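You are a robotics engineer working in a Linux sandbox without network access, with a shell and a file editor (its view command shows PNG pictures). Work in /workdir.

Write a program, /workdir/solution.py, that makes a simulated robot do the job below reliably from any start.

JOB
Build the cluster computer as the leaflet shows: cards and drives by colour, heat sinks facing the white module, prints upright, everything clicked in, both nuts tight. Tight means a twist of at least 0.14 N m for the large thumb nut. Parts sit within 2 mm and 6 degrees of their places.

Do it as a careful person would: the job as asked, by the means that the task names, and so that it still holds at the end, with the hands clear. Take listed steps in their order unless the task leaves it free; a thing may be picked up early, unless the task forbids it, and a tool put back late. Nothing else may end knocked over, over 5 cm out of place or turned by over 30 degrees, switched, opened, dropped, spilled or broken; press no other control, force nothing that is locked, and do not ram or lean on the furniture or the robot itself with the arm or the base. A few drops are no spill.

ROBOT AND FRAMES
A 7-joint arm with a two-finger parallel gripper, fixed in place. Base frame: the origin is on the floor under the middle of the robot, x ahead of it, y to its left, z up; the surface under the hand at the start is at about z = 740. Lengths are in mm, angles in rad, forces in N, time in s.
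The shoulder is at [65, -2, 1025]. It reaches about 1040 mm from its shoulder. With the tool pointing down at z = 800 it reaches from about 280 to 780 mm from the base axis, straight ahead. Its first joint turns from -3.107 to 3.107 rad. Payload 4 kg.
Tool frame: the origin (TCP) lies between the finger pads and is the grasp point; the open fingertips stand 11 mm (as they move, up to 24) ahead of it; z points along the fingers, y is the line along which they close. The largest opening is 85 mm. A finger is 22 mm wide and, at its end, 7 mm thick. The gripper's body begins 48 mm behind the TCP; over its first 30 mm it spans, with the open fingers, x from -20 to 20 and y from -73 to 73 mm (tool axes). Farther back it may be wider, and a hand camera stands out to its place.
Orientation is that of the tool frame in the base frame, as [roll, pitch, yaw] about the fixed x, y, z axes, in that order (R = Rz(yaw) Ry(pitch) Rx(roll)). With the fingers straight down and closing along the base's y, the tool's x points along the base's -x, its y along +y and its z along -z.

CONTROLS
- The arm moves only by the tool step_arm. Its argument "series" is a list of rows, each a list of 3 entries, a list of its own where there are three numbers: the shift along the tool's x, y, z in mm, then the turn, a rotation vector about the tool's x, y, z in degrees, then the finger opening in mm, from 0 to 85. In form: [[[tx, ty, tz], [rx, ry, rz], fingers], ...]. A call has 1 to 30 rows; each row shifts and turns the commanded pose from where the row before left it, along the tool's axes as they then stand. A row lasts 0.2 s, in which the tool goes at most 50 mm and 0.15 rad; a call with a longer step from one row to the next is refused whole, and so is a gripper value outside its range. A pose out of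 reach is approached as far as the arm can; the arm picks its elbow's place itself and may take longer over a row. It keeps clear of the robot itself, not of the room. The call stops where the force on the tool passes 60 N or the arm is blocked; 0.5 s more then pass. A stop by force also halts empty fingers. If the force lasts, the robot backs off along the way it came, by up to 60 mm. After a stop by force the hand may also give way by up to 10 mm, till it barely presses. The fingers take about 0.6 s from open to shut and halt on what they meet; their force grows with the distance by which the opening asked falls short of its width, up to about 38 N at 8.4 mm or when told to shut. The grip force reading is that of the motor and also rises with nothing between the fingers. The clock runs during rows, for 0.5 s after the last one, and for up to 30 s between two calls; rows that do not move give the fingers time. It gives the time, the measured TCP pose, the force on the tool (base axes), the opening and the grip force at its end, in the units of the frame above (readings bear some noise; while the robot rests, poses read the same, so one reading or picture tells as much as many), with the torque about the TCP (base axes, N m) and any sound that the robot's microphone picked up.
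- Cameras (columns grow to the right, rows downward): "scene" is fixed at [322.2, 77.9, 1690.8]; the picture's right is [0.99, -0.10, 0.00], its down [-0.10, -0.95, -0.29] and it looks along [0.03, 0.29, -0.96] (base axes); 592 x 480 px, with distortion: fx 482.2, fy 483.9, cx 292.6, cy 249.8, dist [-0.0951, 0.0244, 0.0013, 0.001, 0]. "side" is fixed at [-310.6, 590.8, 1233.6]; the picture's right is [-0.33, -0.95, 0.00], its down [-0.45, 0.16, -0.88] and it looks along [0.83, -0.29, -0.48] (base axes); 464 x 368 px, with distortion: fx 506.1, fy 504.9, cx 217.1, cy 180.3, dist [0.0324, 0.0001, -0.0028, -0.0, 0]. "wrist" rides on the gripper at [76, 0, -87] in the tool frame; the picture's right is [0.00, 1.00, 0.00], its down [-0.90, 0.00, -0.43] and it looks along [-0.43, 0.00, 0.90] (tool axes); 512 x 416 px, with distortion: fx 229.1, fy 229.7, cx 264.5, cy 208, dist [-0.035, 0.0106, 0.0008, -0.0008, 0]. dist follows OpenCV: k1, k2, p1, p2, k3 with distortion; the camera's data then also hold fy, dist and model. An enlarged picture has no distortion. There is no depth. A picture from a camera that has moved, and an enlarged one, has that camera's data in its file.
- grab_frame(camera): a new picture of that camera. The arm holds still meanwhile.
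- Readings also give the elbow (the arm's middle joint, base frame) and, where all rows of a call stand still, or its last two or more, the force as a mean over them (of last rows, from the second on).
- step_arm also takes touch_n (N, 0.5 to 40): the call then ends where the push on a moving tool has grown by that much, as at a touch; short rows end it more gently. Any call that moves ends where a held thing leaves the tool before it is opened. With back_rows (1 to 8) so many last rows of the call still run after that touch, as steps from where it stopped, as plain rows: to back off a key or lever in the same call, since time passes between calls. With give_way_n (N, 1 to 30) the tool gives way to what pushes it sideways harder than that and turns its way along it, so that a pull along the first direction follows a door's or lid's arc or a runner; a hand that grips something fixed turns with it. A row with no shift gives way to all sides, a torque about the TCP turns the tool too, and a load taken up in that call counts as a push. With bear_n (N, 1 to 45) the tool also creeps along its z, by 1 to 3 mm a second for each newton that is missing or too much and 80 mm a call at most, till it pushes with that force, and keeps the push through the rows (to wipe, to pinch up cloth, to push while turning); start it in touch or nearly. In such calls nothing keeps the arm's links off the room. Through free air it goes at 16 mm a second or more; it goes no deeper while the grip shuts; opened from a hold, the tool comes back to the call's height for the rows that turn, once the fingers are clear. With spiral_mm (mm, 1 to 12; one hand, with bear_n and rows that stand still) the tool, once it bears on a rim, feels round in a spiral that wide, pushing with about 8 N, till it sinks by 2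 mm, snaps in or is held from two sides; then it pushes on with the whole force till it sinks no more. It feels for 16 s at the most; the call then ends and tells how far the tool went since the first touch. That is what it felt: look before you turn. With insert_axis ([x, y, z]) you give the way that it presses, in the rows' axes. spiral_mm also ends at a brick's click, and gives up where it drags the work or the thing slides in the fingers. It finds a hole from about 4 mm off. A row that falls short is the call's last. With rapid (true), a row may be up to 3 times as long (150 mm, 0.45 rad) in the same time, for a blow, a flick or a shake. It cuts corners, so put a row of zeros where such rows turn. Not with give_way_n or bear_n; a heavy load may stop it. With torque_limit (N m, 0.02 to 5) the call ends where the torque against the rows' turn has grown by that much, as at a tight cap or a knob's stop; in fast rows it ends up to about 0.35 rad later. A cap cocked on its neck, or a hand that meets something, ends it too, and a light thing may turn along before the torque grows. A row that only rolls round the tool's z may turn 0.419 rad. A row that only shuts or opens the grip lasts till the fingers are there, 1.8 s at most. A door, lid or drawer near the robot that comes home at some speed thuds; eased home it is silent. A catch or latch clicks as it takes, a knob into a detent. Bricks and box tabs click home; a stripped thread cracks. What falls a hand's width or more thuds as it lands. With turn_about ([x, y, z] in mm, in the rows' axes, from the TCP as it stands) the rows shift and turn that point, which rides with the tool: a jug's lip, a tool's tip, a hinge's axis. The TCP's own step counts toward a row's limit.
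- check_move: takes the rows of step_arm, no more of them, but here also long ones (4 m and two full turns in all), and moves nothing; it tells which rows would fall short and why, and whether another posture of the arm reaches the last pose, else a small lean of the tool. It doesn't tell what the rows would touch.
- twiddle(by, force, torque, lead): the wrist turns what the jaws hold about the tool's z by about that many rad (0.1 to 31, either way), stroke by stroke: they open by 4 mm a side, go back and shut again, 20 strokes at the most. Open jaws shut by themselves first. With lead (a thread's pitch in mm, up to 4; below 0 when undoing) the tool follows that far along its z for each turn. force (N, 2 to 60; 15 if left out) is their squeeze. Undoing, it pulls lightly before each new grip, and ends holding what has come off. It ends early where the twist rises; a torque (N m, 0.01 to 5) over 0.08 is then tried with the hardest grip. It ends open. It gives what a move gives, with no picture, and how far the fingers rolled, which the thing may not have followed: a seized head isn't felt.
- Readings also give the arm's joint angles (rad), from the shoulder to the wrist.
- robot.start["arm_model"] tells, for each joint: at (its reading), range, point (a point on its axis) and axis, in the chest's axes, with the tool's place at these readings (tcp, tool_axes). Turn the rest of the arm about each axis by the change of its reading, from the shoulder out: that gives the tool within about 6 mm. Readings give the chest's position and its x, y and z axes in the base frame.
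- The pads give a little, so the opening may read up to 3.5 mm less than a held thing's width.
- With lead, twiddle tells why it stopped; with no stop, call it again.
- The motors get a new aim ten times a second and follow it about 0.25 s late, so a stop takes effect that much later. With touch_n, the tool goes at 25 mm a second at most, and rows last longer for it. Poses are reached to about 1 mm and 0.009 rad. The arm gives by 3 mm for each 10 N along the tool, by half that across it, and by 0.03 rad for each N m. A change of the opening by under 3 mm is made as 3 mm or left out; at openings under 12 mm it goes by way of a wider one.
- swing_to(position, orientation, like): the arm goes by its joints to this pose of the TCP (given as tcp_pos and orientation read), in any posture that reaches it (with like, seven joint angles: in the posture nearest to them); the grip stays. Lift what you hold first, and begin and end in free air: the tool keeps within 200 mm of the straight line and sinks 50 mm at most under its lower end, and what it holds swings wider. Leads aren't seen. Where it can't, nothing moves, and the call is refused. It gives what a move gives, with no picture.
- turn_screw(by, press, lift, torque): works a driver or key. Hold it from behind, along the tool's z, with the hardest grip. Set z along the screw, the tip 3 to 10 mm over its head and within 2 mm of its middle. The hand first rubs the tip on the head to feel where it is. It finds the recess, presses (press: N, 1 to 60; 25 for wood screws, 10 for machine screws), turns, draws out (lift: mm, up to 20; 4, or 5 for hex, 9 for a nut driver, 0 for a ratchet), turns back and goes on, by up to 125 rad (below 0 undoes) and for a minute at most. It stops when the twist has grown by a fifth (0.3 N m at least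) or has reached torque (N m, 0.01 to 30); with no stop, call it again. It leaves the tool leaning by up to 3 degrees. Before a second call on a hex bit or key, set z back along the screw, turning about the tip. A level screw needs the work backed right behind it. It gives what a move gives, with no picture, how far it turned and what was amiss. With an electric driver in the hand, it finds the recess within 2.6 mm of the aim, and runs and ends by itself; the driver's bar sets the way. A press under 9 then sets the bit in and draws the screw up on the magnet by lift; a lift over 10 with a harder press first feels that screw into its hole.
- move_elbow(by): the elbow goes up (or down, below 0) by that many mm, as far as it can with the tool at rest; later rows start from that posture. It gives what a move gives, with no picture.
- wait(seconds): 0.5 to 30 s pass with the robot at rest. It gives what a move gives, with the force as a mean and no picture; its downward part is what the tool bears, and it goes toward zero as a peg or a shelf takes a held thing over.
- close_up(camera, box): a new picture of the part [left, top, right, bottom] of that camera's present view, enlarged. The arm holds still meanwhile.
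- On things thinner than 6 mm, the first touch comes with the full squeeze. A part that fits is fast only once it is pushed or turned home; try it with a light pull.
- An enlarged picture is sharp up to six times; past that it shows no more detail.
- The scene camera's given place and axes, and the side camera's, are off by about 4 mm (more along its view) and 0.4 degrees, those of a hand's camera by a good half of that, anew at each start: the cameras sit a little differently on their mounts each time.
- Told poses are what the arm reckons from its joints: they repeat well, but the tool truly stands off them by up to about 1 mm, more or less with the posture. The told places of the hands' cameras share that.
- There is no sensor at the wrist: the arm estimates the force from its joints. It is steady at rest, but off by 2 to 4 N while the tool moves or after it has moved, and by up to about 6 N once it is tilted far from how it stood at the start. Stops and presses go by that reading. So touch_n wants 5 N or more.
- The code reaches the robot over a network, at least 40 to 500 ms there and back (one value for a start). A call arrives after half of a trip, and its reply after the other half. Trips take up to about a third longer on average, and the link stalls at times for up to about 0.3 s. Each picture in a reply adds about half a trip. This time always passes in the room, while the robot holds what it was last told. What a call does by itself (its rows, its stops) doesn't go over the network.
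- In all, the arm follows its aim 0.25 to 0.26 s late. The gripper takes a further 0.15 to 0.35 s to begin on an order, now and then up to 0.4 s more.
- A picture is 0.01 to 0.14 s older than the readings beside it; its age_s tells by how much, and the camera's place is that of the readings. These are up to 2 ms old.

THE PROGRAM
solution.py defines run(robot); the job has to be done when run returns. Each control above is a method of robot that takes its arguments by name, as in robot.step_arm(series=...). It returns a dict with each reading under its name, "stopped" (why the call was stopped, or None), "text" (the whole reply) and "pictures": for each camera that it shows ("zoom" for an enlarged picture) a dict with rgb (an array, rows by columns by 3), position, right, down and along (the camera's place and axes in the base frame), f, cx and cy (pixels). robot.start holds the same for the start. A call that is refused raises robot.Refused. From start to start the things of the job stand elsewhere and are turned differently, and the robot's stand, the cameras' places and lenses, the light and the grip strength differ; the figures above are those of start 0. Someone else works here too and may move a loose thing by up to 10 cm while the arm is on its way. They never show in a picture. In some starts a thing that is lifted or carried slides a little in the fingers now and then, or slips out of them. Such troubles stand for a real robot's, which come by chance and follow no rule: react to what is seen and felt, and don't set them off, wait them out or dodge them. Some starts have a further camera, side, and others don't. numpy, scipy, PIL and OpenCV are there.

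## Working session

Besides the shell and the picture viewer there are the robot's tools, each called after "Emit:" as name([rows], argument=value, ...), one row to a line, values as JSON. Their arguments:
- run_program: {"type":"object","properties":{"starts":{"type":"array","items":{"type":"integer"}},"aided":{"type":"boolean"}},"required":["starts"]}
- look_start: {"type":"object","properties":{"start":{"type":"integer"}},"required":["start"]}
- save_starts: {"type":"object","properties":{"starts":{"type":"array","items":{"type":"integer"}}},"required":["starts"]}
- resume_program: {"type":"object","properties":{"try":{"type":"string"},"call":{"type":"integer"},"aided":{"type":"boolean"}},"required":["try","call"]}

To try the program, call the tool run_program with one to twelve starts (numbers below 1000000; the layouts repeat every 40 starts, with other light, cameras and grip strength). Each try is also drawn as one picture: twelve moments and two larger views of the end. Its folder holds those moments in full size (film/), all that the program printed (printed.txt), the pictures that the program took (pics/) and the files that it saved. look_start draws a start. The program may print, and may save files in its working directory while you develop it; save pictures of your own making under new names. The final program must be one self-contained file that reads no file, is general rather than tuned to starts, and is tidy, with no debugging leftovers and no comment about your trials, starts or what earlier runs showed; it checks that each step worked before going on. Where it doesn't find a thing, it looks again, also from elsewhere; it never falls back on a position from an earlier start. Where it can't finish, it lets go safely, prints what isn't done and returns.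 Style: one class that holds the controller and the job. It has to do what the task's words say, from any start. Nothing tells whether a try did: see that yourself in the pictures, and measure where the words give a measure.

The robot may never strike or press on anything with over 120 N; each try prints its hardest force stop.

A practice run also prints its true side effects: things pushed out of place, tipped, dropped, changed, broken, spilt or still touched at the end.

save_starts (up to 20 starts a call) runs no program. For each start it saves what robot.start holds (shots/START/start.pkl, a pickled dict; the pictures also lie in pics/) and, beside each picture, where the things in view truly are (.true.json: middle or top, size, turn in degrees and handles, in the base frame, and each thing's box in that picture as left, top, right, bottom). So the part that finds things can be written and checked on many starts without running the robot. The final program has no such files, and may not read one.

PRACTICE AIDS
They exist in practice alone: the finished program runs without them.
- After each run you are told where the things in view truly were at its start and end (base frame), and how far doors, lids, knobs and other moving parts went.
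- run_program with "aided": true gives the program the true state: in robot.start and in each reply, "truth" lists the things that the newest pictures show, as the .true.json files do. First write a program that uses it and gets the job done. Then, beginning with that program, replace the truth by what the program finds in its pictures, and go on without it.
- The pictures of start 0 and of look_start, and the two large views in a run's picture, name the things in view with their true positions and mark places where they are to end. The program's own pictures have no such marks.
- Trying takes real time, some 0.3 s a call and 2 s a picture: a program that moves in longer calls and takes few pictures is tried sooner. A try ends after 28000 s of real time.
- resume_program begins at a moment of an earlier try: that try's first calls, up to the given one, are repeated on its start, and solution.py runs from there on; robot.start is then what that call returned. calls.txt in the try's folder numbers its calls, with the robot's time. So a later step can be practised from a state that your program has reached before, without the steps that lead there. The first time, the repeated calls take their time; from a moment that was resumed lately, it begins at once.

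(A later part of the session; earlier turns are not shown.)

Emit:
run_program(starts=[4031,4032,4034,4035,4037,4038,4039,3009,3019,3021,3024,3014])

```text
start 4031: the program ran to its end; ended at 939 s after 513 calls; force stops 0; side effects: none; picture: runs/035_start4031/film.png
truly, at the start (base frame, mm): cluster chassis middle [352.0, 461.0, 789.0], turned -42.0 degrees; cream card guide middle [259.0, 682.0, 760.0], turned -135.0 degrees; cream card guide middle [356.0, 663.0, 760.0], turned -8.0 degrees; cooling fan middle [514.0, 268.0, 765.0], turned 28.0 degrees; silver pillar middle [393.0, 585.0, 785.0], turned -53.0 degrees; silver pillar middle [420.0, 550.0, 785.0], turned -53.0 degrees; black top plate middle [337.0, 244.0, 754.0], turned -39.0 degrees; green backplane middle [161.0, 472.0, 758.0], turned -59.0 degrees; orange power module middle [484.0, 309.0, 754.0], turned -138.0 degrees; white network module middle [486.0, 191.0, 754.0], turned 4.0 degrees; red compute card middle [208.0, 582.0, 782.0], turned -44.0 degrees; red flash drive middle [541.0, 389.0, 763.0], turned -58.0 degrees; yellow compute card middle [164.0, 624.0, 782.0], turned -44.0 degrees; yellow flash drive middle [575.0, 335.0, 763.0], turned -58.0 degrees; green compute card middle [230.0, 562.0, 782.0], turned -44.0 degrees; green flash drive middle [525.0, 416.0, 763.0], turned -58.0 degrees
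truly, at the end (base frame, mm): cluster chassis middle [352.0, 460.0, 789.0], turned -42.0 degrees; cream card guide middle [322.0, 426.0, 769.0], turned 139.0 degrees; cream card guide middle [369.0, 479.0, 769.0], turned -42.0 degrees; cooling fan middle [382.0, 495.0, 774.0], turned 139.0 degrees; silver pillar middle [278.0, 512.0, 786.0], turned -34.0 degrees; silver pillar middle [413.0, 393.0, 786.0], turned -64.0 degrees; black top plate middle [345.0, 453.0, 825.0], turned -42.0 degrees; green backplane middle [345.0, 453.0, 761.0], turned -42.0 degrees; orange power module middle [295.0, 497.0, 771.0], turned -42.0 degrees; white network module middle [395.0, 408.0, 771.0], turned -42.0 degrees; red compute card middle [317.0, 478.0, 798.0], turned -42.0 degrees; red flash drive middle [316.0, 479.0, 846.0], turned -42.0 degrees; yellow compute card middle [337.0, 460.0, 798.0], turned -42.0 degrees; yellow flash drive middle [336.0, 462.0, 846.0], turned -42.0 degrees; green compute card middle [356.0, 443.0, 798.0], turned -42.0 degrees; green flash drive middle [355.0, 444.0, 846.0], turned -42.0 degrees
The cluster computer is built.

start 4032: the program ran to its end; ended at 1166 s after 541 calls; force stops 0; side effects: none; picture: runs/035_start4032/film.png
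truly, at the start (base frame, mm): cluster chassis middle [426.0, 451.0, 789.0], turned -45.0 degrees; cream card guide middle [134.0, 512.0, 760.0], turned -46.0 degrees; cream card guide middle [349.0, 632.0, 760.0], turned -177.0 degrees; cooling fan middle [597.0, 516.0, 765.0], turned 68.0 degrees; silver pillar middle [441.0, 594.0, 785.0], turned -29.0 degrees; silver pillar middle [480.0, 573.0, 785.0], turned -29.0 degrees; black top plate middle [411.0, 240.0, 754.0], turned -34.0 degrees; green backplane middle [273.0, 436.0, 758.0], turned 130.0 degrees; orange power module middle [490.0, 278.0, 754.0], turned -105.0 degrees; white network module middle [559.0, 261.0, 754.0], turned -145.0 degrees; red compute card middle [275.0, 560.0, 782.0], turned -45.0 degrees; red flash drive middle [561.0, 349.0, 763.0], turned -34.0 degrees; yellow compute card middle [232.0, 602.0, 782.0], turned -45.0 degrees; yellow flash drive middle [614.0, 313.0, 763.0], turned -34.0 degrees; green compute card middle [296.0, 538.0, 782.0], turned -45.0 degrees; green flash drive middle [535.0, 367.0, 763.0], turned -34.0 degrees
truly, at the end (base frame, mm): cluster chassis middle [425.0, 450.0, 789.0], turned -45.0 degrees; cream card guide middle [443.0, 468.0, 769.0], turned -45.0 degrees; cream card guide middle [394.0, 418.0, 769.0], turned 135.0 degrees; cooling fan middle [458.0, 483.0, 774.0], turned 135.0 degrees; silver pillar middle [482.0, 379.0, 786.0], turned -49.0 degrees; silver pillar middle [354.0, 507.0, 786.0], turned -18.0 degrees; black top plate middle [418.0, 443.0, 825.0], turned -45.0 degrees; green backplane middle [418.0, 443.0, 761.0], turned -45.0 degrees; orange power module middle [371.0, 491.0, 771.0], turned -45.0 degrees; white network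 module middle [466.0, 396.0, 771.0], turned -45.0 degrees; red compute card middle [392.0, 469.0, 798.0], turned -45.0 degrees; red flash drive middle [391.0, 470.0, 846.0], turned -44.0 degrees; yellow compute card middle [411.0, 451.0, 798.0], turned -45.0 degrees; yellow flash drive middle [410.0, 452.0, 846.0], turned -45.0 degrees; green compute card middle [429.0, 433.0, 798.0], turned -45.0 degrees; green flash drive middle [428.0, 434.0, 846.0], turned -45.0 degrees
white module: it is not where it was seen
The cluster computer is built.

start 4034: the program ran to its end; ended at 1251 s after 605 calls; force stops 0; side effects: none; picture: runs/035_start4034/film.png
truly, at the start (base frame, mm): cluster chassis middle [272.0, 454.0, 789.0], turned -45.0 degrees; cream card guide middle [157.0, 633.0, 760.0], turned 131.0 degrees; cream card guide middle [196.0, 657.0, 760.0], turned -50.0 degrees; cooling fan middle [484.0, 355.0, 765.0], turned -46.0 degrees; silver pillar middle [323.0, 620.0, 785.0], turned -64.0 degrees; silver pillar middle [342.0, 580.0, 785.0], turned -64.0 degrees; black top plate middle [279.0, 275.0, 754.0], turned -46.0 degrees; green backplane middle [135.0, 390.0, 756.0], turned 137.0 degrees; orange power module middle [381.0, 262.0, 754.0], turned 34.0 degrees; white network module middle [375.0, 170.0, 754.0], turned 153.0 degrees; red compute card middle [100.0, 562.0, 782.0], turned -46.0 degrees; red flash drive middle [414.0, 347.0, 763.0], turned -46.0 degrees; yellow compute card middle [58.0, 605.0, 782.0], turned -46.0 degrees; yellow flash drive middle [458.0, 301.0, 763.0], turned -46.0 degrees; green compute card middle [121.0, 541.0, 782.0], turned -46.0 degrees; green flash drive middle [392.0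, 371.0, 763.0], turned -46.0 degrees
truly, at the end (base frame, mm): cluster chassis middle [272.0, 454.0, 789.0], turned -45.0 degrees; cream card guide middle [239.0, 422.0, 769.0], turned 135.0 degrees; cream card guide middle [290.0, 472.0, 769.0], turned -45.0 degrees; cooling fan middle [305.0, 486.0, 774.0], turned -46.0 degrees; silver pillar middle [327.0, 383.0, 786.0], turned -81.0 degrees; silver pillar middle [202.0, 511.0, 786.0], turned -50.0 degrees; black top plate middle [265.0, 448.0, 825.0], turned -45.0 degrees; green backplane middle [265.0, 447.0, 761.0], turned -45.0 degrees; orange power module middle [218.0, 495.0, 771.0], turned -45.0 degrees; white network module middle [312.0, 399.0, 771.0], turned -46.0 degrees; red compute card middle [238.0, 474.0, 798.0], turned -46.0 degrees; red flash drive middle [237.0, 476.0, 846.0], turned -46.0 degrees; yellow compute card middle [257.0, 455.0, 798.0], turned -46.0 degrees; yellow flash drive middle [256.0, 456.0, 846.0], turned -46.0 degrees; green compute card middle [275.0, 436.0, 798.0], turned -46.0 degrees; green flash drive middle [274.0, 438.0, 846.0], turned -46.0 degrees
nut: it is not where it was seen
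The cluster computer is built.

start 4035: the program ran to its end; ended at 993 s after 535 calls; force stops 0; side effects: none; picture: runs/035_start4035/film.png
truly, at the start (base frame, mm): cluster chassis middle [313.0, 469.0, 789.0], turned -45.0 degrees; cream card guide middle [188.0, 656.0, 760.0], turned -61.0 degrees; cream card guide middle [261.0, 679.0, 760.0], turned -57.0 degrees; cooling fan middle [380.0, 263.0, 765.0], turned 22.0 degrees; silver pillar middle [344.0, 619.0, 785.0], turned -34.0 degrees; silver pillar middle [381.0, 594.0, 785.0], turned -34.0 degrees; black top plate middle [252.0, 355.0, 754.0], turned -44.0 degrees; green backplane middle [77.0, 482.0, 758.0], turned -42.0 degrees; orange power module middle [443.0, 338.0, 754.0], turned -118.0 degrees; white network module middle [477.0, 385.0, 754.0], turned 17.0 degrees; red compute card middle [149.0, 578.0, 782.0], turned -47.0 degrees; red flash drive middle [548.0, 463.0, 763.0], turned -20.0 degrees; yellow compute card middle [108.0, 622.0, 782.0], turned -47.0 degrees; yellow flash drive middle [608.0, 441.0, 763.0], turned -20.0 degrees; green compute card middle [170.0, 556.0, 782.0], turned -47.0 degrees; green flash drive middle [518.0, 474.0, 763.0], turned -20.0 degrees
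truly, at the end (base frame, mm): cluster chassis middle [312.0, 468.0, 789.0], turned -45.0 degrees; cream card guide middle [330.0, 486.0, 769.0], turned -45.0 degrees; cream card guide middle [280.0, 436.0, 769.0], turned 135.0 degrees; cooling fan middle [345.0, 500.0, 774.0], turned 135.0 degrees; silver pillar middle [369.0, 398.0, 786.0], turned -57.0 degrees; silver pillar middle [242.0, 525.0, 786.0], turned -20.0 degrees; black top plate middle [305.0, 461.0, 825.0], turned -45.0 degrees; green backplane middle [305.0, 461.0, 761.0], turned -45.0 degrees; orange power module middle [258.0, 508.0, 771.0], turned -45.0 degrees; white network module middle [353.0, 414.0, 771.0], turned -45.0 degrees; red compute card middle [278.0, 488.0, 798.0], turned -45.0 degrees; red flash drive middle [277.0, 490.0, 846.0], turned -45.0 degrees; yellow compute card middle [297.0, 469.0, 798.0], turned -45.0 degrees; yellow flash drive middle [296.0, 471.0, 846.0], turned -45.0 degrees; green compute card middle [316.0, 450.0, 798.0], turned -45.0 degrees; green flash drive middle [315.0, 452.0, 846.0], turned -44.0 degrees
The cluster computer is built.

start 4037: the program ran to its end; ended at 1615 s after 738 calls; force stops 0; side effects: none; picture: runs/035_start4037/film.png
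truly, at the start (base frame, mm): cluster chassis middle [373.0, 408.0, 789.0], turned -40.0 degrees; cream card guide middle [306.0, 631.0, 760.0], turned -35.0 degrees; cream card guide middle [345.0, 698.0, 760.0], turned -78.0 degrees; cooling fan middle [602.0, 326.0, 765.0], turned -16.0 degrees; silver pillar middle [410.0, 513.0, 785.0], turned -39.0 degrees; silver pillar middle [444.0, 486.0, 785.0], turned -39.0 degrees; black top plate middle [330.0, 248.0, 754.0], turned -36.0 degrees; green backplane middle [142.0, 466.0, 756.0], turned -52.0 degrees; orange power module middle [465.0, 227.0, 754.0], turned -138.0 degrees; white network module middle [454.0, 128.0, 754.0], turned -33.0 degrees; red compute card middle [269.0, 545.0, 782.0], turned -41.0 degrees; red flash drive middle [506.0, 291.0, 763.0], turned -58.0 degrees; yellow compute card middle [223.0, 585.0, 782.0], turned -41.0 degrees; yellow flash drive middle [540.0, 236.0, 763.0], turned -58.0 degrees; green compute card middle [291.0, 526.0, 782.0], turned -41.0 degrees; green flash drive middle [490.0, 318.0, 763.0], turned -58.0 degrees
truly, at the end (base frame, mm): cluster chassis middle [373.0, 406.0, 789.0], turned -40.0 degrees; cream card guide middle [345.0, 372.0, 769.0], turned 141.0 degrees; cream card guide middle [390.0, 426.0, 769.0], turned -40.0 degrees; cooling fan middle [403.0, 442.0, 774.0], turned -40.0 degrees; silver pillar middle [298.0, 457.0, 786.0], turned -23.0 degrees; silver pillar middle [436.0, 341.0, 786.0], turned -49.0 degrees; black top plate middle [367.0, 399.0, 825.0], turned -40.0 degrees; green backplane middle [367.0, 399.0, 761.0], turned -40.0 degrees; orange power module middle [315.0, 442.0, 772.0], turned -39.0 degrees; white network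 module middle [419.0, 356.0, 771.0], turned -40.0 degrees; red compute card middle [339.0, 423.0, 798.0], turned -40.0 degrees; red flash drive middle [338.0, 424.0, 846.0], turned -39.0 degrees; yellow compute card middle [359.0, 406.0, 798.0], turned -40.0 degrees; yellow flash drive middle [358.0, 407.0, 846.0], turned -40.0 degrees; green compute card middle [378.0, 389.0, 798.0], turned -40.0 degrees; green flash drive middle [377.0, 390.0, 846.0], turned -40.0 degrees
red card: it slipped out of the fingers
red card: it slipped out of the fingers
red card: it slipped out of the fingers
red card: the hand has no room to take it
The cluster computer is built.

start 4038: the program ran to its end; ended at 1152 s after 564 calls; force stops 0; side effects: none; picture: runs/035_start4038/film.png
truly, at the start (base frame, mm): cluster chassis middle [326.0, 417.0, 789.0], turned -35.0 degrees; cream card guide middle [258.0, 633.0, 760.0], turned -124.0 degrees; cream card guide middle [222.0, 656.0, 760.0], turned 41.0 degrees; cooling fan middle [563.0, 351.0, 765.0], turned -68.0 degrees; silver pillar middle [458.0, 505.0, 785.0], turned -17.0 degrees; silver pillar middle [500.0, 493.0, 785.0], turned -17.0 degrees; black top plate middle [307.0, 217.0, 754.0], turned -38.0 degrees; green backplane middle [80.0, 450.0, 758.0], turned 127.0 degrees; orange power module middle [400.0, 230.0, 754.0], turned 75.0 degrees; white network module middle [443.0, 187.0, 754.0], turned -63.0 degrees; red compute card middle [180.0, 514.0, 782.0], turned -46.0 degrees; red flash drive middle [471.0, 307.0, 763.0], turned -45.0 degrees; yellow compute card middle [138.0, 557.0, 782.0], turned -46.0 degrees; yellow flash drive middle [516.0, 262.0, 763.0], turned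 -45.0 degrees; green compute card middle [201.0, 493.0, 782.0], turned -46.0 degrees; green flash drive middle [448.0, 330.0, 763.0], turned -45.0 degrees
truly, at the end (base frame, mm): cluster chassis middle [325.0, 416.0, 789.0], turned -36.0 degrees; cream card guide middle [340.0, 436.0, 769.0], turned -36.0 degrees; cream card guide middle [299.0, 379.0, 769.0], turned 144.0 degrees; cooling fan middle [353.0, 453.0, 774.0], turned -36.0 degrees; silver pillar middle [246.0, 461.0, 786.0], turned 8.0 degrees; silver pillar middle [392.0, 356.0, 786.0], turned -23.0 degrees; black top plate middle [320.0, 408.0, 825.0], turned -36.0 degrees; green backplane middle [319.0, 408.0, 761.0], turned -36.0 degrees; orange power module middle [265.0, 447.0, 771.0], turned -36.0 degrees; white network module middle [374.0, 369.0, 772.0], turned -36.0 degrees; red compute card middle [290.0, 430.0, 798.0], turned -36.0 degrees; red flash drive middle [289.0, 430.0, 846.0], turned -36.0 degrees; yellow compute card middle [311.0, 415.0, 798.0], turned -36.0 degrees; yellow flash drive middle [310.0, 415.0, 846.0], turned -36.0 degrees; green compute card middle [332.0, 399.0, 798.0], turned -36.0 degrees; green flash drive middle [330.0, 400.0, 846.0], turned -36.0 degrees
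backplane: it slipped out of the fingers
fan: it is not where it was seen
The cluster computer is built.

start 4039: the program ran to its end; ended at 980 s after 516 calls; force stops 0; side effects: none; picture: runs/035_start4039/film.png
truly, at the start (base frame, mm): cluster chassis middle [338.0, 524.0, 789.0], turned -48.0 degrees; cream card guide middle [424.0, 695.0, 760.0], turned 109.0 degrees; cream card guide middle [222.0, 726.0, 760.0], turned -29.0 degrees; cooling fan middle [592.0, 469.0, 765.0], turned -57.0 degrees; silver pillar middle [374.0, 657.0, 785.0], turned -54.0 degrees; silver pillar middle [400.0, 622.0, 785.0], turned -54.0 degrees; black top plate middle [314.0, 345.0, 754.0], turned -55.0 degrees; green backplane middle [88.0, 553.0, 755.0], turned 146.0 degrees; orange power module middle [416.0, 383.0, 754.0], turned -54.0 degrees; white network module middle [461.0, 332.0, 754.0], turned -95.0 degrees; red compute card middle [185.0, 641.0, 782.0], turned -48.0 degrees; red flash drive middle [477.0, 418.0, 763.0], turned -47.0 degrees; yellow compute card middle [146.0, 686.0, 782.0], turned -48.0 degrees; yellow flash drive middle [520.0, 371.0, 763.0], turned -47.0 degrees; green compute card middle [205.0, 618.0, 782.0], turned -48.0 degrees; green flash drive middle [455.0, 442.0, 763.0], turned -47.0 degrees
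truly, at the end (base frame, mm): cluster chassis middle [338.0, 524.0, 789.0], turned -48.0 degrees; cream card guide middle [357.0, 541.0, 769.0], turned -48.0 degrees; cream card guide middle [305.0, 494.0, 769.0], turned 132.0 degrees; cooling fan middle [372.0, 555.0, 774.0], turned -48.0 degrees; silver pillar middle [271.0, 584.0, 786.0], turned -42.0 degrees; silver pillar middle [390.0, 450.0, 786.0], turned -72.0 degrees; black top plate middle [331.0, 517.0, 825.0], turned -48.0 degrees; green backplane middle [331.0, 517.0, 761.0], turned -48.0 degrees; orange power module middle [286.0, 567.0, 771.0], turned -48.0 degrees; white network module middle [376.0, 468.0, 771.0], turned -48.0 degrees; red compute card middle [306.0, 545.0, 798.0], turned -48.0 degrees; red flash drive middle [305.0, 547.0, 846.0], turned -48.0 degrees; yellow compute card middle [324.0, 526.0, 798.0], turned -48.0 degrees; yellow flash drive middle [323.0, 527.0, 846.0], turned -48.0 degrees; green compute card middle [341.0, 506.0, 798.0], turned -48.0 degrees; green flash drive middle [340.0, 507.0, 846.0], turned -48.0 degrees
The cluster computer is built.

start 3009: the program ran to its end; ended at 454 s after 154 calls; force stops 0; side effects: none; picture: runs/035_start3009/film.png
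truly, at the start (base frame, mm): cluster chassis middle [345.0, 520.0, 789.0], turned -44.0 degrees; cream card guide middle [237.0, 725.0, 760.0], turned -56.0 degrees; cream card guide middle [301.0, 777.0, 760.0], turned -31.0 degrees; cooling fan middle [593.0, 488.0, 765.0], turned -147.0 degrees; silver pillar middle [425.0, 678.0, 785.0], turned -26.0 degrees; silver pillar middle [465.0, 659.0, 785.0], turned -26.0 degrees; black top plate middle [321.0, 317.0, 754.0], turned -48.0 degrees; green backplane middle [107.0, 552.0, 758.0], turned 113.0 degrees; orange power module middle [432.0, 313.0, 754.0], turned -9.0 degrees; white network module middle [474.0, 276.0, 754.0], turned 149.0 degrees; red compute card middle [209.0, 651.0, 782.0], turned -49.0 degrees; red flash drive middle [516.0, 424.0, 763.0], turned -48.0 degrees; yellow compute card middle [169.0, 696.0, 782.0], turned -49.0 degrees; yellow flash drive middle [559.0, 376.0, 763.0], turned -48.0 degrees; green compute card middle [229.0, 628.0, 782.0], turned -49.0 degrees; green flash drive middle [495.0, 448.0, 763.0], turned -48.0 degrees
truly, at the end (base frame, mm): cluster chassis middle [345.0, 520.0, 789.0], turned -44.0 degrees; cream card guide middle [362.0, 539.0, 769.0], turned -44.0 degrees; cream card guide middle [301.0, 777.0, 760.0], turned -31.0 degrees; cooling fan middle [593.0, 488.0, 765.0], turned -147.0 degrees; silver pillar middle [425.0, 678.0, 785.0], turned -26.0 degrees; silver pillar middle [465.0, 659.0, 785.0], turned -26.0 degrees; black top plate middle [321.0, 317.0, 754.0], turned -48.0 degrees; green backplane middle [338.0, 513.0, 761.0], turned -44.0 degrees; orange power module middle [432.0, 313.0, 754.0], turned -9.0 degrees; white network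 module middle [474.0, 276.0, 754.0], turned 149.0 degrees; red compute card middle [208.0, 651.0, 782.0], turned -48.0 degrees; red flash drive middle [516.0, 424.0, 763.0], turned -48.0 degrees; yellow compute card middle [169.0, 696.0, 782.0], turned -48.0 degrees; yellow flash drive middle [559.0, 376.0, 763.0], turned -48.0 degrees; green compute card middle [229.0, 628.0, 782.0], turned -49.0 degrees; green flash drive middle [495.0, 448.0, 763.0], turned -48.0 degrees
guide: DROPPED
guide: the hand has no room to take it

start 3019: the program ran to its end; ended at 445 s after 167 calls; force stops 0; side effects: none; picture: runs/035_start3019/film.png
truly, at the start (base frame, mm): cluster chassis middle [329.0, 445.0, 789.0], turned -47.0 degrees; cream card guide middle [222.0, 638.0, 760.0], turned -44.0 degrees; cream card guide middle [280.0, 701.0, 760.0], turned -7.0 degrees; cooling fan middle [496.0, 515.0, 765.0], turned 37.0 degrees; silver pillar middle [334.0, 588.0, 785.0], turned -50.0 degrees; silver pillar middle [362.0, 554.0, 785.0], turned -50.0 degrees; black top plate middle [331.0, 255.0, 754.0], turned -44.0 degrees; green backplane middle [149.0, 419.0, 757.0], turned 113.0 degrees; orange power module middle [433.0, 289.0, 754.0], turned 34.0 degrees; white network module middle [462.0, 221.0, 754.0], turned -56.0 degrees; red compute card middle [184.0, 558.0, 782.0], turned -56.0 degrees; red flash drive middle [507.0, 340.0, 763.0], turned -46.0 degrees; yellow compute card middle [150.0, 608.0, 782.0], turned -56.0 degrees; yellow flash drive middle [551.0, 294.0, 763.0], turned -46.0 degrees; green compute card middle [201.0, 534.0, 782.0], turned -56.0 degrees; green flash drive middle [485.0, 363.0, 763.0], turned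 -46.0 degrees
truly, at the end (base frame, mm): cluster chassis middle [329.0, 445.0, 789.0], turned -47.0 degrees; cream card guide middle [296.0, 414.0, 769.0], turned 134.0 degrees; cream card guide middle [280.0, 701.0, 760.0], turned -7.0 degrees; cooling fan middle [496.0, 515.0, 765.0], turned 37.0 degrees; silver pillar middle [334.0, 588.0, 785.0], turned -50.0 degrees; silver pillar middle [362.0, 554.0, 785.0], turned -50.0 degrees; black top plate middle [331.0, 255.0, 754.0], turned -44.0 degrees; green backplane middle [322.0, 438.0, 761.0], turned -47.0 degrees; orange power module middle [433.0, 289.0, 754.0], turned 34.0 degrees; white network module middle [462.0, 221.0, 754.0], turned -56.0 degrees; red compute card middle [184.0, 558.0, 782.0], turned -55.0 degrees; red flash drive middle [507.0, 340.0, 763.0], turned -46.0 degrees; yellow compute card middle [151.0, 608.0, 782.0], turned -56.0 degrees; yellow flash drive middle [551.0, 294.0, 763.0], turned -46.0 degrees; green compute card middle [201.0, 534.0, 782.0], turned -56.0 degrees; green flash drive middle [485.0, 363.0, 763.0], turned -46.0 degrees
guide: DROPPED
guide: the hand has no room to take it

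start 3021: the program ran to its end; ended at 403 s after 165 calls; force stops 0; side effects: none; picture: runs/035_start3021/film.png
truly, at the start (base frame, mm): cluster chassis middle [546.0, 169.0, 789.0], turned -90.0 degrees; cream card guide middle [640.0, 354.0, 760.0], turned -82.0 degrees; cream card guide middle [765.0, 357.0, 760.0], turned 100.0 degrees; cooling fan middle [721.0, 71.0, 765.0], turned 146.0 degrees; silver pillar middle [660.0, 257.0, 785.0], turned -75.0 degrees; silver pillar middle [672.0, 215.0, 785.0], turned -75.0 degrees; black top plate middle [423.0, 35.0, 754.0], turned -99.0 degrees; green backplane middle [406.0, 351.0, 755.0], turned -97.0 degrees; orange power module middle [524.0, 13.0, 754.0], turned 22.0 degrees; white network module middle [517.0, -43.0, 754.0], turned -89.0 degrees; red compute card middle [556.0, 376.0, 782.0], turned -72.0 degrees; red flash drive middle [587.0, 3.0, 763.0], turned -87.0 degrees; yellow compute card middle [538.0, 433.0, 782.0], turned -72.0 degrees; yellow flash drive middle [590.0, -61.0, 763.0], turned -87.0 degrees; green compute card middle [566.0, 348.0, 782.0], turned -72.0 degrees; green flash drive middle [585.0, 35.0, 763.0], turned -87.0 degrees
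truly, at the end (base frame, mm): cluster chassis middle [547.0, 169.0, 789.0], turned -90.0 degrees; cream card guide middle [640.0, 354.0, 760.0], turned -82.0 degrees; cream card guide middle [572.0, 169.0, 769.0], turned -90.0 degrees; cooling fan middle [721.0, 71.0, 765.0], turned 146.0 degrees; silver pillar middle [659.0, 257.0, 785.0], turned -73.0 degrees; silver pillar middle [671.0, 215.0, 785.0], turned -73.0 degrees; black top plate middle [423.0, 35.0, 754.0], turned -99.0 degrees; green backplane middle [537.0, 169.0, 761.0], turned -90.0 degrees; orange power module middle [524.0, 13.0, 754.0], turned 22.0 degrees; white network module middle [517.0, -43.0, 754.0], turned -89.0 degrees; red compute card middle [556.0, 376.0, 782.0], turned -72.0 degrees; red flash drive middle [587.0, 3.0, 763.0], turned -87.0 degrees; yellow compute card middle [538.0, 433.0, 782.0], turned -72.0 degrees; yellow flash drive middle [590.0, -61.0, 763.0], turned -87.0 degrees; green compute card middle [566.0, 348.0, 782.0], turned -72.0 degrees; green flash drive middle [585.0, 35.0, 763.0], turned -87.0 degrees
guide: DROPPED

start 3024: the program ran to its end; ended at 217 s after 95 calls; force stops 0; side effects: none; picture: runs/035_start3024/film.png
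truly, at the start (base frame, mm): cluster chassis middle [348.0, 463.0, 789.0], turned -45.0 degrees; cream card guide middle [232.0, 658.0, 760.0], turned -50.0 degrees; cream card guide middle [323.0, 689.0, 760.0], turned 108.0 degrees; cooling fan middle [486.0, 539.0, 765.0], turned -108.0 degrees; silver pillar middle [383.0, 580.0, 785.0], turned -53.0 degrees; silver pillar middle [410.0, 545.0, 785.0], turned -53.0 degrees; black top plate middle [368.0, 246.0, 754.0], turned -49.0 degrees; green backplane middle [183.0, 408.0, 758.0], turned -80.0 degrees; orange power module middle [420.0, 335.0, 754.0], turned -60.0 degrees; white network module middle [495.0, 224.0, 754.0], turned -36.0 degrees; red compute card middle [189.0, 590.0, 782.0], turned -50.0 degrees; red flash drive middle [505.0, 374.0, 763.0], turned -60.0 degrees; yellow compute card middle [150.0, 636.0, 782.0], turned -50.0 degrees; yellow flash drive middle [537.0, 319.0, 763.0], turned -60.0 degrees; green compute card middle [208.0, 567.0, 782.0], turned -50.0 degrees; green flash drive middle [489.0, 402.0, 763.0], turned -60.0 degrees
truly, at the end (base frame, mm): cluster chassis middle [348.0, 464.0, 789.0], turned -45.0 degrees; cream card guide middle [316.0, 431.0, 769.0], turned 135.0 degrees; cream card guide middle [323.0, 689.0, 760.0], turned 108.0 degrees; cooling fan middle [486.0, 539.0, 765.0], turned -108.0 degrees; silver pillar middle [383.0, 580.0, 785.0], turned -53.0 degrees; silver pillar middle [410.0, 545.0, 785.0], turned -53.0 degrees; black top plate middle [368.0, 246.0, 754.0], turned -49.0 degrees; green backplane middle [341.0, 456.0, 761.0], turned -45.0 degrees; orange power module middle [420.0, 335.0, 754.0], turned -60.0 degrees; white network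 module middle [495.0, 224.0, 754.0], turned -36.0 degrees; red compute card middle [189.0, 590.0, 782.0], turned -50.0 degrees; red flash drive middle [505.0, 374.0, 763.0], turned -60.0 degrees; yellow compute card middle [150.0, 636.0, 782.0], turned -50.0 degrees; yellow flash drive middle [537.0, 319.0, 763.0], turned -60.0 degrees; green compute card middle [208.0, 567.0, 782.0], turned -49.0 degrees; green flash drive middle [489.0, 402.0, 763.0], turned -60.0 degrees
guide: DROPPED

start 3014: the program ran to its end; ended at 299 s after 167 calls; force stops 0; side effects: none; picture: runs/035_start3014/film.png
truly, at the start (base frame, mm): cluster chassis middle [289.0, 536.0, 789.0], turned -41.0 degrees; cream card guide middle [286.0, 885.0, 760.0], turned -116.0 degrees; cream card guide middle [225.0, 704.0, 760.0], turned 75.0 degrees; cooling fan middle [510.0, 473.0, 765.0], turned 145.0 degrees; silver pillar middle [324.0, 697.0, 785.0], turned -64.0 degrees; silver pillar middle [344.0, 658.0, 785.0], turned -64.0 degrees; black top plate middle [260.0, 334.0, 754.0], turned -46.0 degrees; green backplane middle [39.0, 750.0, 756.0], turned 57.0 degrees; orange power module middle [328.0, 369.0, 754.0], turned 22.0 degrees; white network module middle [389.0, 351.0, 754.0], turned 140.0 degrees; red compute card middle [112.0, 639.0, 782.0], turned -44.0 degrees; red flash drive middle [446.0, 423.0, 763.0], turned -46.0 degrees; yellow compute card middle [69.0, 681.0, 782.0], turned -44.0 degrees; yellow flash drive middle [491.0, 378.0, 763.0], turned -46.0 degrees; green compute card middle [134.0, 618.0, 782.0], turned -44.0 degrees; green flash drive middle [424.0, 446.0, 763.0], turned -46.0 degrees
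truly, at the end (base frame, mm): cluster chassis middle [289.0, 536.0, 789.0], turned -41.0 degrees; cream card guide middle [286.0, 885.0, 760.0], turned -116.0 degrees; cream card guide middle [225.0, 704.0, 760.0], turned 75.0 degrees; cooling fan middle [510.0, 473.0, 765.0], turned 145.0 degrees; silver pillar middle [350.0, 469.0, 786.0], turned -94.0 degrees; silver pillar middle [214.0, 587.0, 786.0], turned -45.0 degrees; black top plate middle [282.0, 529.0, 825.0], turned -40.0 degrees; green backplane middle [282.0, 529.0, 761.0], turned -41.0 degrees; orange power module middle [328.0, 369.0, 754.0], turned 22.0 degrees; white network module middle [389.0, 351.0, 754.0], turned 140.0 degrees; red compute card middle [112.0, 639.0, 782.0], turned -44.0 degrees; red flash drive middle [446.0, 423.0, 763.0], turned -46.0 degrees; yellow compute card middle [69.0, 681.0, 782.0], turned -44.0 degrees; yellow flash drive middle [491.0, 378.0, 763.0], turned -46.0 degrees; green compute card middle [134.0, 618.0, 782.0], turned -44.0 degrees; green flash drive middle [424.0, 446.0, 763.0], turned -46.0 degrees
pillar: it went beside its seat
nut: DROPPED
```

```bash
cd /workdir; awk '/===== 9 red card/,/===== 10 /' runs/035_start4037/log.txt | grep -v "^  #[0-9]* move .* F .*[0-9] $" | cut -c1-230 | sed -E 's/ +/ /g' | head -90
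```

```text
===== 9 red card
 plan 44 [ 0. 0. 83.31] cost 0.00 gap 54.0 [ 1.21 585.48 827.99 0. 0. -1.92] 0.0s along [ 0. -0. -1.] 
 confirm pic238 step [-0.16 -0.9 -0.25 0.02 -0.05 0.27] sup 0.75 match 0.98 n 156 at [266.4 545.9 744.4 -40.6 0.2]
 confirm pic241 step [ 0.37 0.03 -0.07 0. -0.03 0.04] sup 0.74 match 0.94 n 140 at [266.7 545.7 744.4 -40.5 0.2]
 #244 says stopped in row 3: the held thing left the tool; the commanded pose is now the measured one
 #244 move [266.5 545.9 943.6 -40.4 0. ] miss [ 0.47 -0.53 -0.12 -0.3 -0.17 -0. ] F [0.1, -1.1, -0.2] gap 29.5 t=402.7 STOP
!!! #244 red card: it slipped out of the fingers
== saved c244 at call 244 t=402.7 real 803 cpu 70 joints [1.302, 0.735, 0.206, 1.115, -0.147, 1.309, -1.813]
 fallen pics 248-255 15s 0.58 (0.60/0.83) [368. 519. 755.] up [1. 0.07 0.06] | 0.47 (0.58/0.69) [368. 519. 751.] up [-1. -0.07 0.04] | 0.35 (0.47/0.37) [394. 512. 813.] up [-0.02 -0.44 0.9 ] TRUE []
 fallen pics 257-261 13s 0.56 (0.60/0.79) [368. 519. 755.] up [0.99 0.09 0.06] | 0.35 (0.36/0.72) [369. 519. 746.] up [1. 0. 0.09] | 0.25 (0.38/0.57) [371. 524. 771.] up [ 0.77 0.17 -0.61] TRUE []
 fallen pics 264-268 13s 0.35 (0.48/0.61) [368. 519. 755.] up [ 0.99 0. -0.11] | 0.28 (0.40/0.35) [378. 532. 780.] up [ 0.03 -0.07 1. ] | 0.26 (0.37/0.35) [374. 529. 780.] up [0.02 0.02 1. ] TRUE []
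 plan 64 [14.78 -0. 35. ] cost 1.00 gap 69 [ 1.09 596.56 767.6 -0.11 -0.01 -0.47] 30.4s along [-1. 0. -0.] STAGE [579. 343. 746.] up [ 1. -0. 0.09] lean 5
 confirm pic288 step [-0.12 0.4 0.11 0.28 -0.2 0.09] sup 0.69 match 0.56 n 167 at [337.8 496.4 750.9 157. 87. ]
 confirm pic290 step [ 0.42 -0.08 0.28 -0.07 -0.4 -0.03] sup 0.68 match 0.83 n 150 at [337.9 496.7 751.3 153.5 87.4]
 feel pic294 sup 0.64 wide 0.65 n 134 in hand [-0.14 -0.17 -0.24 0.22 1.53 0.24] 
 #296 says stopped in row 5: touch
 #296 move [581.5 339.1 747.7 123.3 6.3] miss [ 1.22 0.47 -12.74 0.07 0.17 -0.11] {'touch_n': 8.0} F [-1.2, -0.4, -1.2] gap 64.0 t=556.4 STOP
 fallen pics 300-304 9s 0.67 (0.59/0.84) [579. 342. 746.] up [ 1. -0. 0.09] | 0.15 (0.28/0.44) [573. 349. 772.] up [ 0.67 -0.01 -0.74] | 0.13 (0.26/0.24) [584. 324. 783.] up [0.26 0.18 0.95] TRUE []
 plan 44 [11.51 0. 87.87] cost 3.19 gap 54 [ 1.01 682.78 760.07 -0.79 0.36 -2. ] 0.0s along [-0.57 -0. -0.82] 
 confirm pic307 step [-0.93 -0.17 -0.21 0.12 1.25 -0.07] sup 0.71 match 0.65 n 177 at [600.3 310.6 739.8 -56.5 83.6]
 confirm pic309 step [ 0.85 -0.1 -0.06 -0.05 -0.28 0.05] sup 0.70 match 0.90 n 174 at [600.3 310.4 740.7 -56. 83.9]
 #312 says stopped in row 3: the held thing left the tool; the commanded pose is now the measured one
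 #312 move [552.4 382.1 883.1 -56.5 48.7] miss [ 0.26 -1.04 -2.04 0.4 -0.52 0.01] F [-0.2, 0.8, 2.5] gap 25.2 t=600.2 STOP
!!! #312 red card: it slipped out of the fingers
== saved c312 at call 312 t=600.2 real 1073 cpu 152 joints [1.175, 1.171, 0.525, 0.792, 0.319, 1.508, -1.93]
 fallen pics 316-323 11s 0.69 (0.66/0.78) [577. 335. 746.] up [ 1. -0. 0.09] | 0.51 (0.57/0.66) [577. 334. 749.] up [-0.99 -0. -0.11] | 0.34 (0.46/0.37) [571. 339. 775.] up [-0.23 -0.03 0.97] TRUE []
 fallen pics 325-329 10s 0.67 (0.58/0.85) [577. 335. 746.] up [ 1. -0. 0.09] | 0.19 (0.29/0.56) [573. 337. 766.] up [ 0.82 0.04 -0.56] | 0.19 (0.29/0.55) [570. 339. 769.] up [-0.66 0.03 -0.75] TRUE []
 plan 44 [13.02 0. 86.71] cost 3.36 gap 54 [ 1. 638.12 761.29 -0.75 0.23 -1.86] 0.0s along [-0.64 -0. -0.77] 
 confirm pic332 step [ 0.01 -0.28 -0.41 0.12 0.4 0.07] sup 0.67 match 0.65 n 166 at [601.9 305.9 740.7 -48.5 84.6]
 confirm pic334 step [-0. 0.14 -0.12 0.01 0.26 0.05] sup 0.72 match 0.84 n 179 at [602.1 305.9 740.7 -48. 84.3]
 feel pic338 sup 0.70 wide 0.70 n 162 in hand [ 0.25 -0.23 -1.24 -0.07 0.83 0.06] 
 fins pic338 0.020 
 feel pic340 sup 0.67 wide 0.68 n 154 in hand [ 0.35 -0.21 -1.38 -0.09 0.49 0.06] 
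 fit[sight] pic340 step [-0.87 0.85 -0.2 -0. 0.07 -0.28] sup 0.62 n 378 at [367.1 399.9 739.7 -40.2 0.1]
 sight miss [ 1.96 -1.87 99.58 -0.24 -0.57 0.46]
 #342 says stopped in row 2: the held thing left the tool; the commanded pose is now the measured one
 #342 move [348.4 416. 871.8 -40.2 39.6] miss [-23.33 -0.19 -28.04 0.04 -0.12 -0.02] {'touch_n': 8.0} F [0.4, -1.9, -0.6] gap 34.0 t=673.2 STOP
!!! #342 red card: it slipped out of the fingers
== saved c342 at call 342 t=673.2 real 1160 cpu 174 joints [0.604, 0.724, 0.044, 1.513, -0.73, 1.251, -0.906]
 fit[look_at_seat] pic346 step [-0.25 -0.04 -0.14 0. 0.16 0.13] sup 0.62 n 514 at [367. 399.6 739.7 -39.9 0.2]
 fit[<genexpr>] pic346 step [-0.56 -0.42 1.77 1.54 -0.93 -0.14] sup 0.38 n 58 at [336.4 424.6 762.2 -40.1 1.8]
 fit[<genexpr>] pic346 step [ 0.03 -0.19 -0.25 0.51 0.2 -0.21] sup 0.36 n 58 at [337. 424.4 767.7 -40.1 0.5]
 fallen pics 348-355 12s 0.48 (0.63/0.64) [378. 542. 752.] up [ 0.98 -0.16 0.13] | 0.37 (0.52/0.53) [376. 482. 749.] up [-0.99 -0. -0.11] | 0.32 (0.43/0.55) [378. 543. 749.] up [-0.99 0. -0.11] TRUE []
 fallen pics 357-361 10s 0.54 (0.60/0.76) [378. 542. 752.] up [ 0.98 -0.15 0.14] | 0.41 (0.42/0.74) [379. 542. 746.] up [1. 0. 0.09] | 0.35 (0.48/0.62) [377. 483. 765.] up [-0.91 -0.15 -0.38] TRUE []
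 fallen pics 364-368 10s 0.58 (0.58/0.88) [378. 542. 752.] up [ 0.98 -0.16 0.14] | 0.43 (0.38/0.84) [379. 543. 746.] up [1. 0. 0.09] | 0.33 (0.46/0.61) [378. 482. 762.] up [-0.95 -0.17 -0.26] TRUE []
 fallen pics 371-375 11s 0.61 (0.61/0.94) [378. 542. 752.] up [ 0.98 -0.17 0.14] | 0.47 (0.41/0.92) [379. 542. 746.] up [1. 0. 0.09] | 0.37 (0.50/0.63) [378. 482. 763.] up [-0.94 -0.14 -0.31] TRUE []
 fallen pics 377-381 12s 0.62 (0.62/0.85) [378. 542. 752.] up [ 0.98 -0.16 0.14] | 0.48 (0.42/0.84) [379. 542. 746.] up [1. 0. 0.09] | 0.39 (0.49/0.67) [378. 483. 763.] up [-0.94 -0.17 -0.3 ] TRUE []
 plan DRAG (array([ 1.01, 602.97, 784.53, -0. , 0. , -0.79]), array([-21., 51., 0.])) 0.1s
 #383 says stopped in row 8: touch
 #383 move [378.5 512. 778.5 13.1 0. ] miss [-0.43 -0.61 -6.65 -0.32 0. -0.01] {'touch_n': 8.0} F [1.2, 0.2, 1.0] gap 0.0 t=816.6 STOP
 #384 move [356.9 563.3 785.2 13.1 0.3] miss [ 2.1 -0.06 8.4 0.41 0.23 0. ] {'bear_n': 10} F [-0.7, -0.5, 9.1] gap 0.0 t=820.1 STOP
!!! #385 red card: the hand has no room to take it
== saved c385 at call 385 t=821.4 real 1343 cpu 230 joints [1.19, 0.993, 0.257, 1.028, -0.234, 1.148, -0.723]
 fallen pics 389-396 9s 0.62 (0.62/0.74) [364. 592. 746.] up [1. 0. 0.09] | 0.42 (0.52/0.60) [365. 592. 749.] up [-0.99 0. -0.11] | 0.26 (0.37/0.35) [369. 587. 778.] up [ 0. -0. 1.] TRUE []
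 fallen pics 398-402 9s 0.68 (0.59/0.91) [363. 592. 746.] up [1. 0. 0.09] | 0.40 (0.42/0.81) [365. 592. 757.] up [ 0.98 0.04 -0.19] | 0.18 (0.37/0.42) [408. 527. 827.] up [-0.17 -0.82 0.55] TRUE []
 plan 44 [15.31 0. 75.5 ] cost 0.30 gap 54 [ 1.09 657.58 762.71 -0.04 0.08 0.42] 24.1s along [-1. 0. 0.] STAGE [583. 340. 746.] up [ 1. -0. 0.09] lean 5
 confirm pic422 step [ 0.17 -0.23 0.16 0.25 0.27 0.08] sup 0.72 match 0.99 n 155 at [365.6 629.8 741. 87.3 84.7]
 confirm pic424 step [-0.03 0.18 -0.76 0.1 0.85 0.14] sup 0.67 match 1.00 n 165 at [365.5 630.5 740.9 88.6 83.8]
 feel pic428 sup 0.67 wide 0.74 n 156 in hand [-0.89 -0.16 -0.26 -0.03 2.51 0.16] 
 #430 says stopped in row 7: touch
 #430 move [563. 371.2 751.7 -56.9 2.5] miss [ -0.01 -0.9 -11.92 0.47 0.46 0.12] {'touch_n': 8.0} F [-1.0, 0.1, -1.3] gap 44.0 t=931.4 STOP
 fallen pics 434-438 11s 0.67 (0.58/0.85) [583. 340. 746.] up [ 1. -0. 0.09] | 0.38 (0.40/0.79) [583. 340. 755.] up [ 0.99 0.05 -0.14] | 0.20 (0.31/0.55) [580. 344. 765.] up [ 0.84 0. -0.55] TRUE []
 plan 44 [11.51 0. 87.87] cost 3.19 gap 54 [ 1.01 685.72 760.03 -0.79 0.36 -2. ] 0.0s along [-0.57 -0. -0.82] 
 confirm pic441 step [-0.97 -0.19 -0.12 0.15 1.2 -0.1 ] sup 0.72 match 0.66 n 178 at [603.6 308.4 739.8 -57.5 83.7]
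 confirm pic443 step [ 0.69 0.1 -0.09 0.05 -0.19 0.18] sup 0.71 match 0.88 n 176 at [603.8 308.3 740.5 -55.9 83.9]
 feel pic447 sup 0.69 wide 0.69 n 160 in hand [ 0.08 -0.28 -2.26 -0.12 0.5 0.14] 
 fins pic447 0.020 
 feel pic449 sup 0.60 wide 0.67 n 144 in hand [-0.63 -0.21 -3.7 -0.08 3.96 0.01] SLID
 fit[sight] pic449 step [-0.03 0.02 -0.14 -0.01 0.06 -0.28] sup 0.62 n 436 at [366.9 399.5 739.8 -40.2 0.1]
 sight miss [-5.93 -0.12 98.91 -0.1 3.31 0.08]
 feel pic451 sup 0.65 wide 0.64 n 143 in hand [-0.56 -0.32 -3.7 -0.14 3.9 0.07] 
 fit[sight] pic451 step [ 0.15 0.04 -0.03 -0.01 0.13 -0.13] sup 0.63 n 474 at [367. 399.4 739.8 -40.2 0.1]
 sight miss [ -0.42 0.34 100.53 -0. 0.23 0.09]
 feel pic454 sup 0.45 wide 0.75 n 115 in hand [-3.61 -0.33 -6.37 0.04 3.9 0.01] SLID
 fit[sight] pic454 step [-0.02 0.29 -0.05 -0.01 -0.01 -0.02] sup 0.67 n 277 at [367.2 399.7 739.9 -40.1 0. ]
 sight miss [ 1.89 -0.05 22.45 0.1 0.15 0.09]
 feel pic456 sup 0.74 wide 0.75 n 114 in hand [-3.65 -0.36 -6.43 -0. 3.9 0.04] 
 fit[sight] pic456 step [-0.1 0.02 -0. -0.01 -0.01 -0.02] sup 0.68 n 281 at [367. 399.7 740. -40.1 0. ]
 sight miss [ 1.29 0.15 22.37 0.17 -0.08 0.07]
 feel pic458 sup 0.74 wide 0.75 n 121 in hand [-3.62 -0.33 -6.37 0.01 3.8 0.02] 
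 fit[sight] pic458 step [ 0.35 0.01 -0.03 -0.01 -0. 0.01] sup 0.69 n 279 at [367.3 399.4 739.9 -40.1 0. ]
 sight miss [-1.21 -0.65 23.18 0.12 -0.12 0.04]
 feel pic460 sup 0.74 wide 0.74 n 118 in hand [-3.64 -0.36 -6.39 0. 3.85 0.02] 
 fit[sight] pic460 step [ 0.02 0.16 -0.04 -0.01 -0.01 0.01] sup 0.69 n 282 at [367.3 399.6 739.9 -40.1 0. ]
 sight miss [ 0.33 -0.32 23.09 0.13 -0.06 0. ]
 #461 says stopped in row 3: touch
 #461 move [346.9 416.7 845.7 -40.1 31.1] miss [-16.57 -0.98 -27.82 -0.07 -0.03 -0.05] {'touch_n': 8.0} F [1.2, -2.2, -2.1] gap 44.0 t=988.0 STOP
 feel pic462 sup 0.74 wide 0.74 n 114 in hand [-3.64 -0.39 -6.37 0.05 3.8 0.02] 
 fit[sight] pic462 step [ 0.1 0.09 0.05 -0.01 -0.01 -0.02] sup 0.68 n 280 at [367.4 399.6 740. -40.1 0. ]
 sight miss [ 0.6 0.2 22.28 0.07 -0.11 0.09]
```

```bash
cd /workdir; grep -B22 -A14 "went beside" runs/035_start3014/log.txt | cut -c1-210 | sed -E 's/ +/ /g'
```

```text
 #79 move [346.4 468.1 937.1 19.2 10.2] miss [-1.02 0.83 -0.22 0.12 0.09 -0.14] F [-2.9, 0.9, 0.9] gap 11.2 t=149.2 
 feel pic80 sup 0.77 wide 0.76 n 41 in hand [ 0.39 -0.03 1.3 -0.04 -0.09 -0.01] 
 fit[sight] pic80 step [0.2 0.42 0.09 0.05 0.01 0.02] sup 0.66 n 505 at [282.4 528.8 740.3 -40.8 0.1]
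 sight miss [ -1.29 -0.73 111.51 0.12 -0.39 0.13]
 #81 move [347.2 468.8 925. 19.2 9.9] miss [ 0.09 -0.47 0.49 -0.38 0.18 0.27] F [-2.9, 0.0, 2.0] gap 11.2 t=150.7 
 #82 move [346.8 469.1 918. 18.9 10.1] miss [ 0.57 -0.17 0.05 0. -0. -0. ] {'touch_n': 8.0} F [-2.6, 0.1, 2.8] gap 11.2 t=151.6 
 feel pic83 sup 0.75 wide 0.77 n 38 in hand [ 0.38 0. 1.31 -0.04 -0.1 -0.01] 
 fit[sight] pic83 step [ 0.13 0.22 0.01 0.01 -0. -0.01] sup 0.67 n 346 at [282.5 528.9 740.2 -40.8 0. ]
 sight miss [ 0.73 0.18 92.3 -0.23 -0.21 -0.34]
 #84 move [346.8 469. 917.9 18.9 10.1] miss [-0.87 0.12 0.29 -0.05 -0.03 -0.03] {'touch_n': 8.0} F [-1.1, 0.8, 1.3] gap 11.2 t=153.1 
 feel pic85 sup 0.77 wide 0.76 n 38 in hand [ 0.39 -0. 1.31 -0.03 -0.05 -0.01] 
 fit[sight] pic85 step [-0.22 0. 0.04 0.01 0. 0.01] sup 0.66 n 352 at [282.2 528.6 740.2 -40.8 0. ]
 sight miss [-0.78 -0.2 91.51 -0.24 -0.14 -0.35]
 #86 move [346.7 468.9 918. 18.9 10.1] miss [ 0.17 -0.34 -0.22 -0.07 -0. 0.09] {'touch_n': 8.0} F [-1.3, -0.1, 1.4] gap 11.2 t=154.5 
 feel pic87 sup 0.78 wide 0.78 n 41 in hand [ 0.38 -0.02 1.3 -0.05 -0.08 -0.01] 
 fit[sight] pic87 step [-0.08 0.05 -0. 0. -0. 0.02] sup 0.66 n 345 at [282.2 528.7 740.1 -40.8 0. ]
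 sight miss [-0.12 0.25 91.93 -0.23 -0.18 -0.36]
 #88 says stopped in row 21: touch
 #88 move [346.4 469.1 816.9 18.9 10.1] miss [ 1.56 -0.14 -7.58 -0.04 -0.01 -0.02] {'touch_n': 8.0} F [-2.1, -0.1, 2.9] gap 11.2 t=160.2 STOP
 feel pic89 sup 0.65 wide 0.74 n 31 in hand [ 1.92 0.09 1.68 1.02 -8.56 0.1 ] SLID
 fit[sight] pic89 step [-0.14 0.02 -0.01 0.01 -0. 0.02] sup 0.71 n 109 at [282.1 528.6 740.1 -40.8 0. ]
 sight miss [ 9.96 -1.24 -0.15 -1.35 -8.63 -0.4 ]
!!! #89 pillar: it went beside its seat
== saved c89 at call 89 t=160.2 real 500 cpu 60 joints [1.138, 0.719, 0.075, 1.592, 0.115, 0.709, -0.836]
 #90 move [346.6 469.6 923.5 18.9 10.1] miss [ 0.97 0.83 -0.24 -0.02 0.12 0.01] F [-1.6, -0.5, -0.6] gap 11.2 t=162.4 
 #91 move [348.5 469.1 936.6 19.2 1.8] miss [ 0.1 -0.63 0.85 0.51 -0.36 -0.41] F [-0.6, 0.1, -1.3] gap 11.2 t=163.6 
 feel pic92 sup 0.59 wide 0.76 n 39 in hand [ 2.99 0.06 -0.32 -0.07 -0.53 0.19] SLID
 fit[sight] pic92 step [0.16 0.16 0.1 0.06 0.02 0.01] sup 0.69 n 711 at [282.3 528.9 740.3 -40.8 0.1]
 sight miss [-12.35 2.14 108.35 1.55 8.42 0.65]
 #93 move [349.2 469.5 938.8 19. 9.5] miss [ 0.07 0.13 -0.77 -0.36 0.16 0.1 ] F [-0.5, 1.3, 0.2] gap 11.2 t=165.4 
 feel pic94 sup 0.77 wide 0.77 n 39 in hand [ 3.18 0.05 -0.13 -0.09 -0.68 0.18] 
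 fit[sight] pic94 step [ 0.03 -0.05 0.06 0.04 0.01 0.02] sup 0.66 n 511 at [282.3 528.7 740.3 -40.8 0. ]
 sight miss [ -0.32 -0.2 111.72 -0.29 -0.24 -0.15]
 #95 move [349.4 469.5 926.9 19. 9.3] miss [ 0.21 -0.38 0.88 -0.33 0.26 0.12] F [-1.6, 0.1, 2.2] gap 11.2 t=166.8 
 #96 move [349. 469.7 919.9 18.9 9.6] miss [-0.23 0.13 -0.32 0. 0. -0. ] {'touch_n': 8.0} F [-1.2, 0.6, 2.4] gap 11.2 t=167.7 
 feel pic97 sup 0.77 wide 0.77 n 38 in hand [ 3.16 0.07 -0.14 -0.12 -0.71 0.18] 
 fit[sight] pic97 step [ 0.29 -0.27 -0.03 0. -0. 0. ] sup 0.66 n 362 at [282.6 528.6 740.1 -40.8 0. ]
```

```bash
cd /workdir; cat src/[a-d]_*.py > solution.py; python -c "import ast;ast.parse(open('solution.py').read())"; for s in 4031 4032 4034 4035 4037 4038 4039; do echo $s snaps $(grep -c "heard: snap" runs/035_start$s/log.txt) twiddles $(grep -c twiddle runs/035_start$s/log.txt) $(grep "height in seat" runs/035_start$s/log.txt | awk '{printf "%s%s ", $4, substr($6,1,1)}'); done; grep twiddle runs/035_start4037/log.txt | sed -E 's/.*t=[0-9.]+//' | cut -c1-200 | tail -8
```

```text
4031 snaps 11 twiddles 22 0.0T 2.1F 0.3T 0.0T 0.1F -0.3F -0.4F -0.6T -0.3T -0.3T -0.4T 0.6F 0.8F 1.0F 4.3F 0.7F 4.2F -0.2F -0.0T -0.9T -0.3T -0.7T
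4032 snaps 11 twiddles 22 -0.2T 3.5F -0.0T 0.1T -0.4F -0.4F -1.5F 3.0F -0.8T -0.8T -0.6T -1.2T 0.4F 0.5F 0.3F 5.1F 0.1F 4.4F 0.3F 0.3T -0.5T -0.4T -0.6T
4034 snaps 11 twiddles 22 -0.6T 0.0T 0.2T -0.2F -0.6F -0.5F -0.6T 0.8T -0.5T -0.8T 0.2F 0.1F 0.4F 4.2F -0.5F 4.0F -0.1F -1.3T 0.2T 0.1T -0.9T
4035 snaps 11 twiddles 22 0.2T 0.2T 0.2T -0.1F -0.8F -0.6F -0.7T -0.6T -0.7T 0.3T -0.7F 0.4F 0.8F 4.3F -1.0F 3.7F 0.5F -0.2T 0.4T 0.9T 1.3T
4037 snaps 11 twiddles 22 -0.4T 0.1T 0.5T 0.7F 0.1F -0.3F 1.2F -0.2T -0.7T -0.5T -0.2T 0.1F 0.2F 0.6F 4.4F 0.6F 3.9F 0.1F 0.0T 0.5T 0.0T -0.3T
4038 snaps 11 twiddles 22 -0.6T 1.1T -0.1T 0.1F -0.2F -1.0F -0.4T -0.8T -0.3T -0.8T 0.0F 0.0F 0.7F 5.9F -0.7F 4.4F -0.1F 1.0T 0.2T 0.6T 0.5T
4039 snaps 11 twiddles 22 -0.1T 2.6F -0.0T -0.1T -0.2F -0.4F -0.7F -0.5T -0.2T -0.3T -0.2T 0.6F 0.9F 0.5F 3.7F -0.7F 4.2F 0.2F -0.8T -0.8T -0.0T -0.6T
 fingers rolled: 3.997 | strokes: 2
 fingers rolled: 3.997 | strokes: 2
 fingers rolled: 3.997 | strokes: 2
 fingers rolled: 3.997 | strokes: 2
 fingers rolled: 3.997 | strokes: 2
 fingers rolled: 3.997 | strokes: 2
 fingers rolled: 2.321 | strokes: 4 | stopped: the twist at the wrist rose to the torque asked for
 fingers rolled: 0.035 | strokes: 2 | stopped: the twist at the wrist rose to the torque asked for
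```

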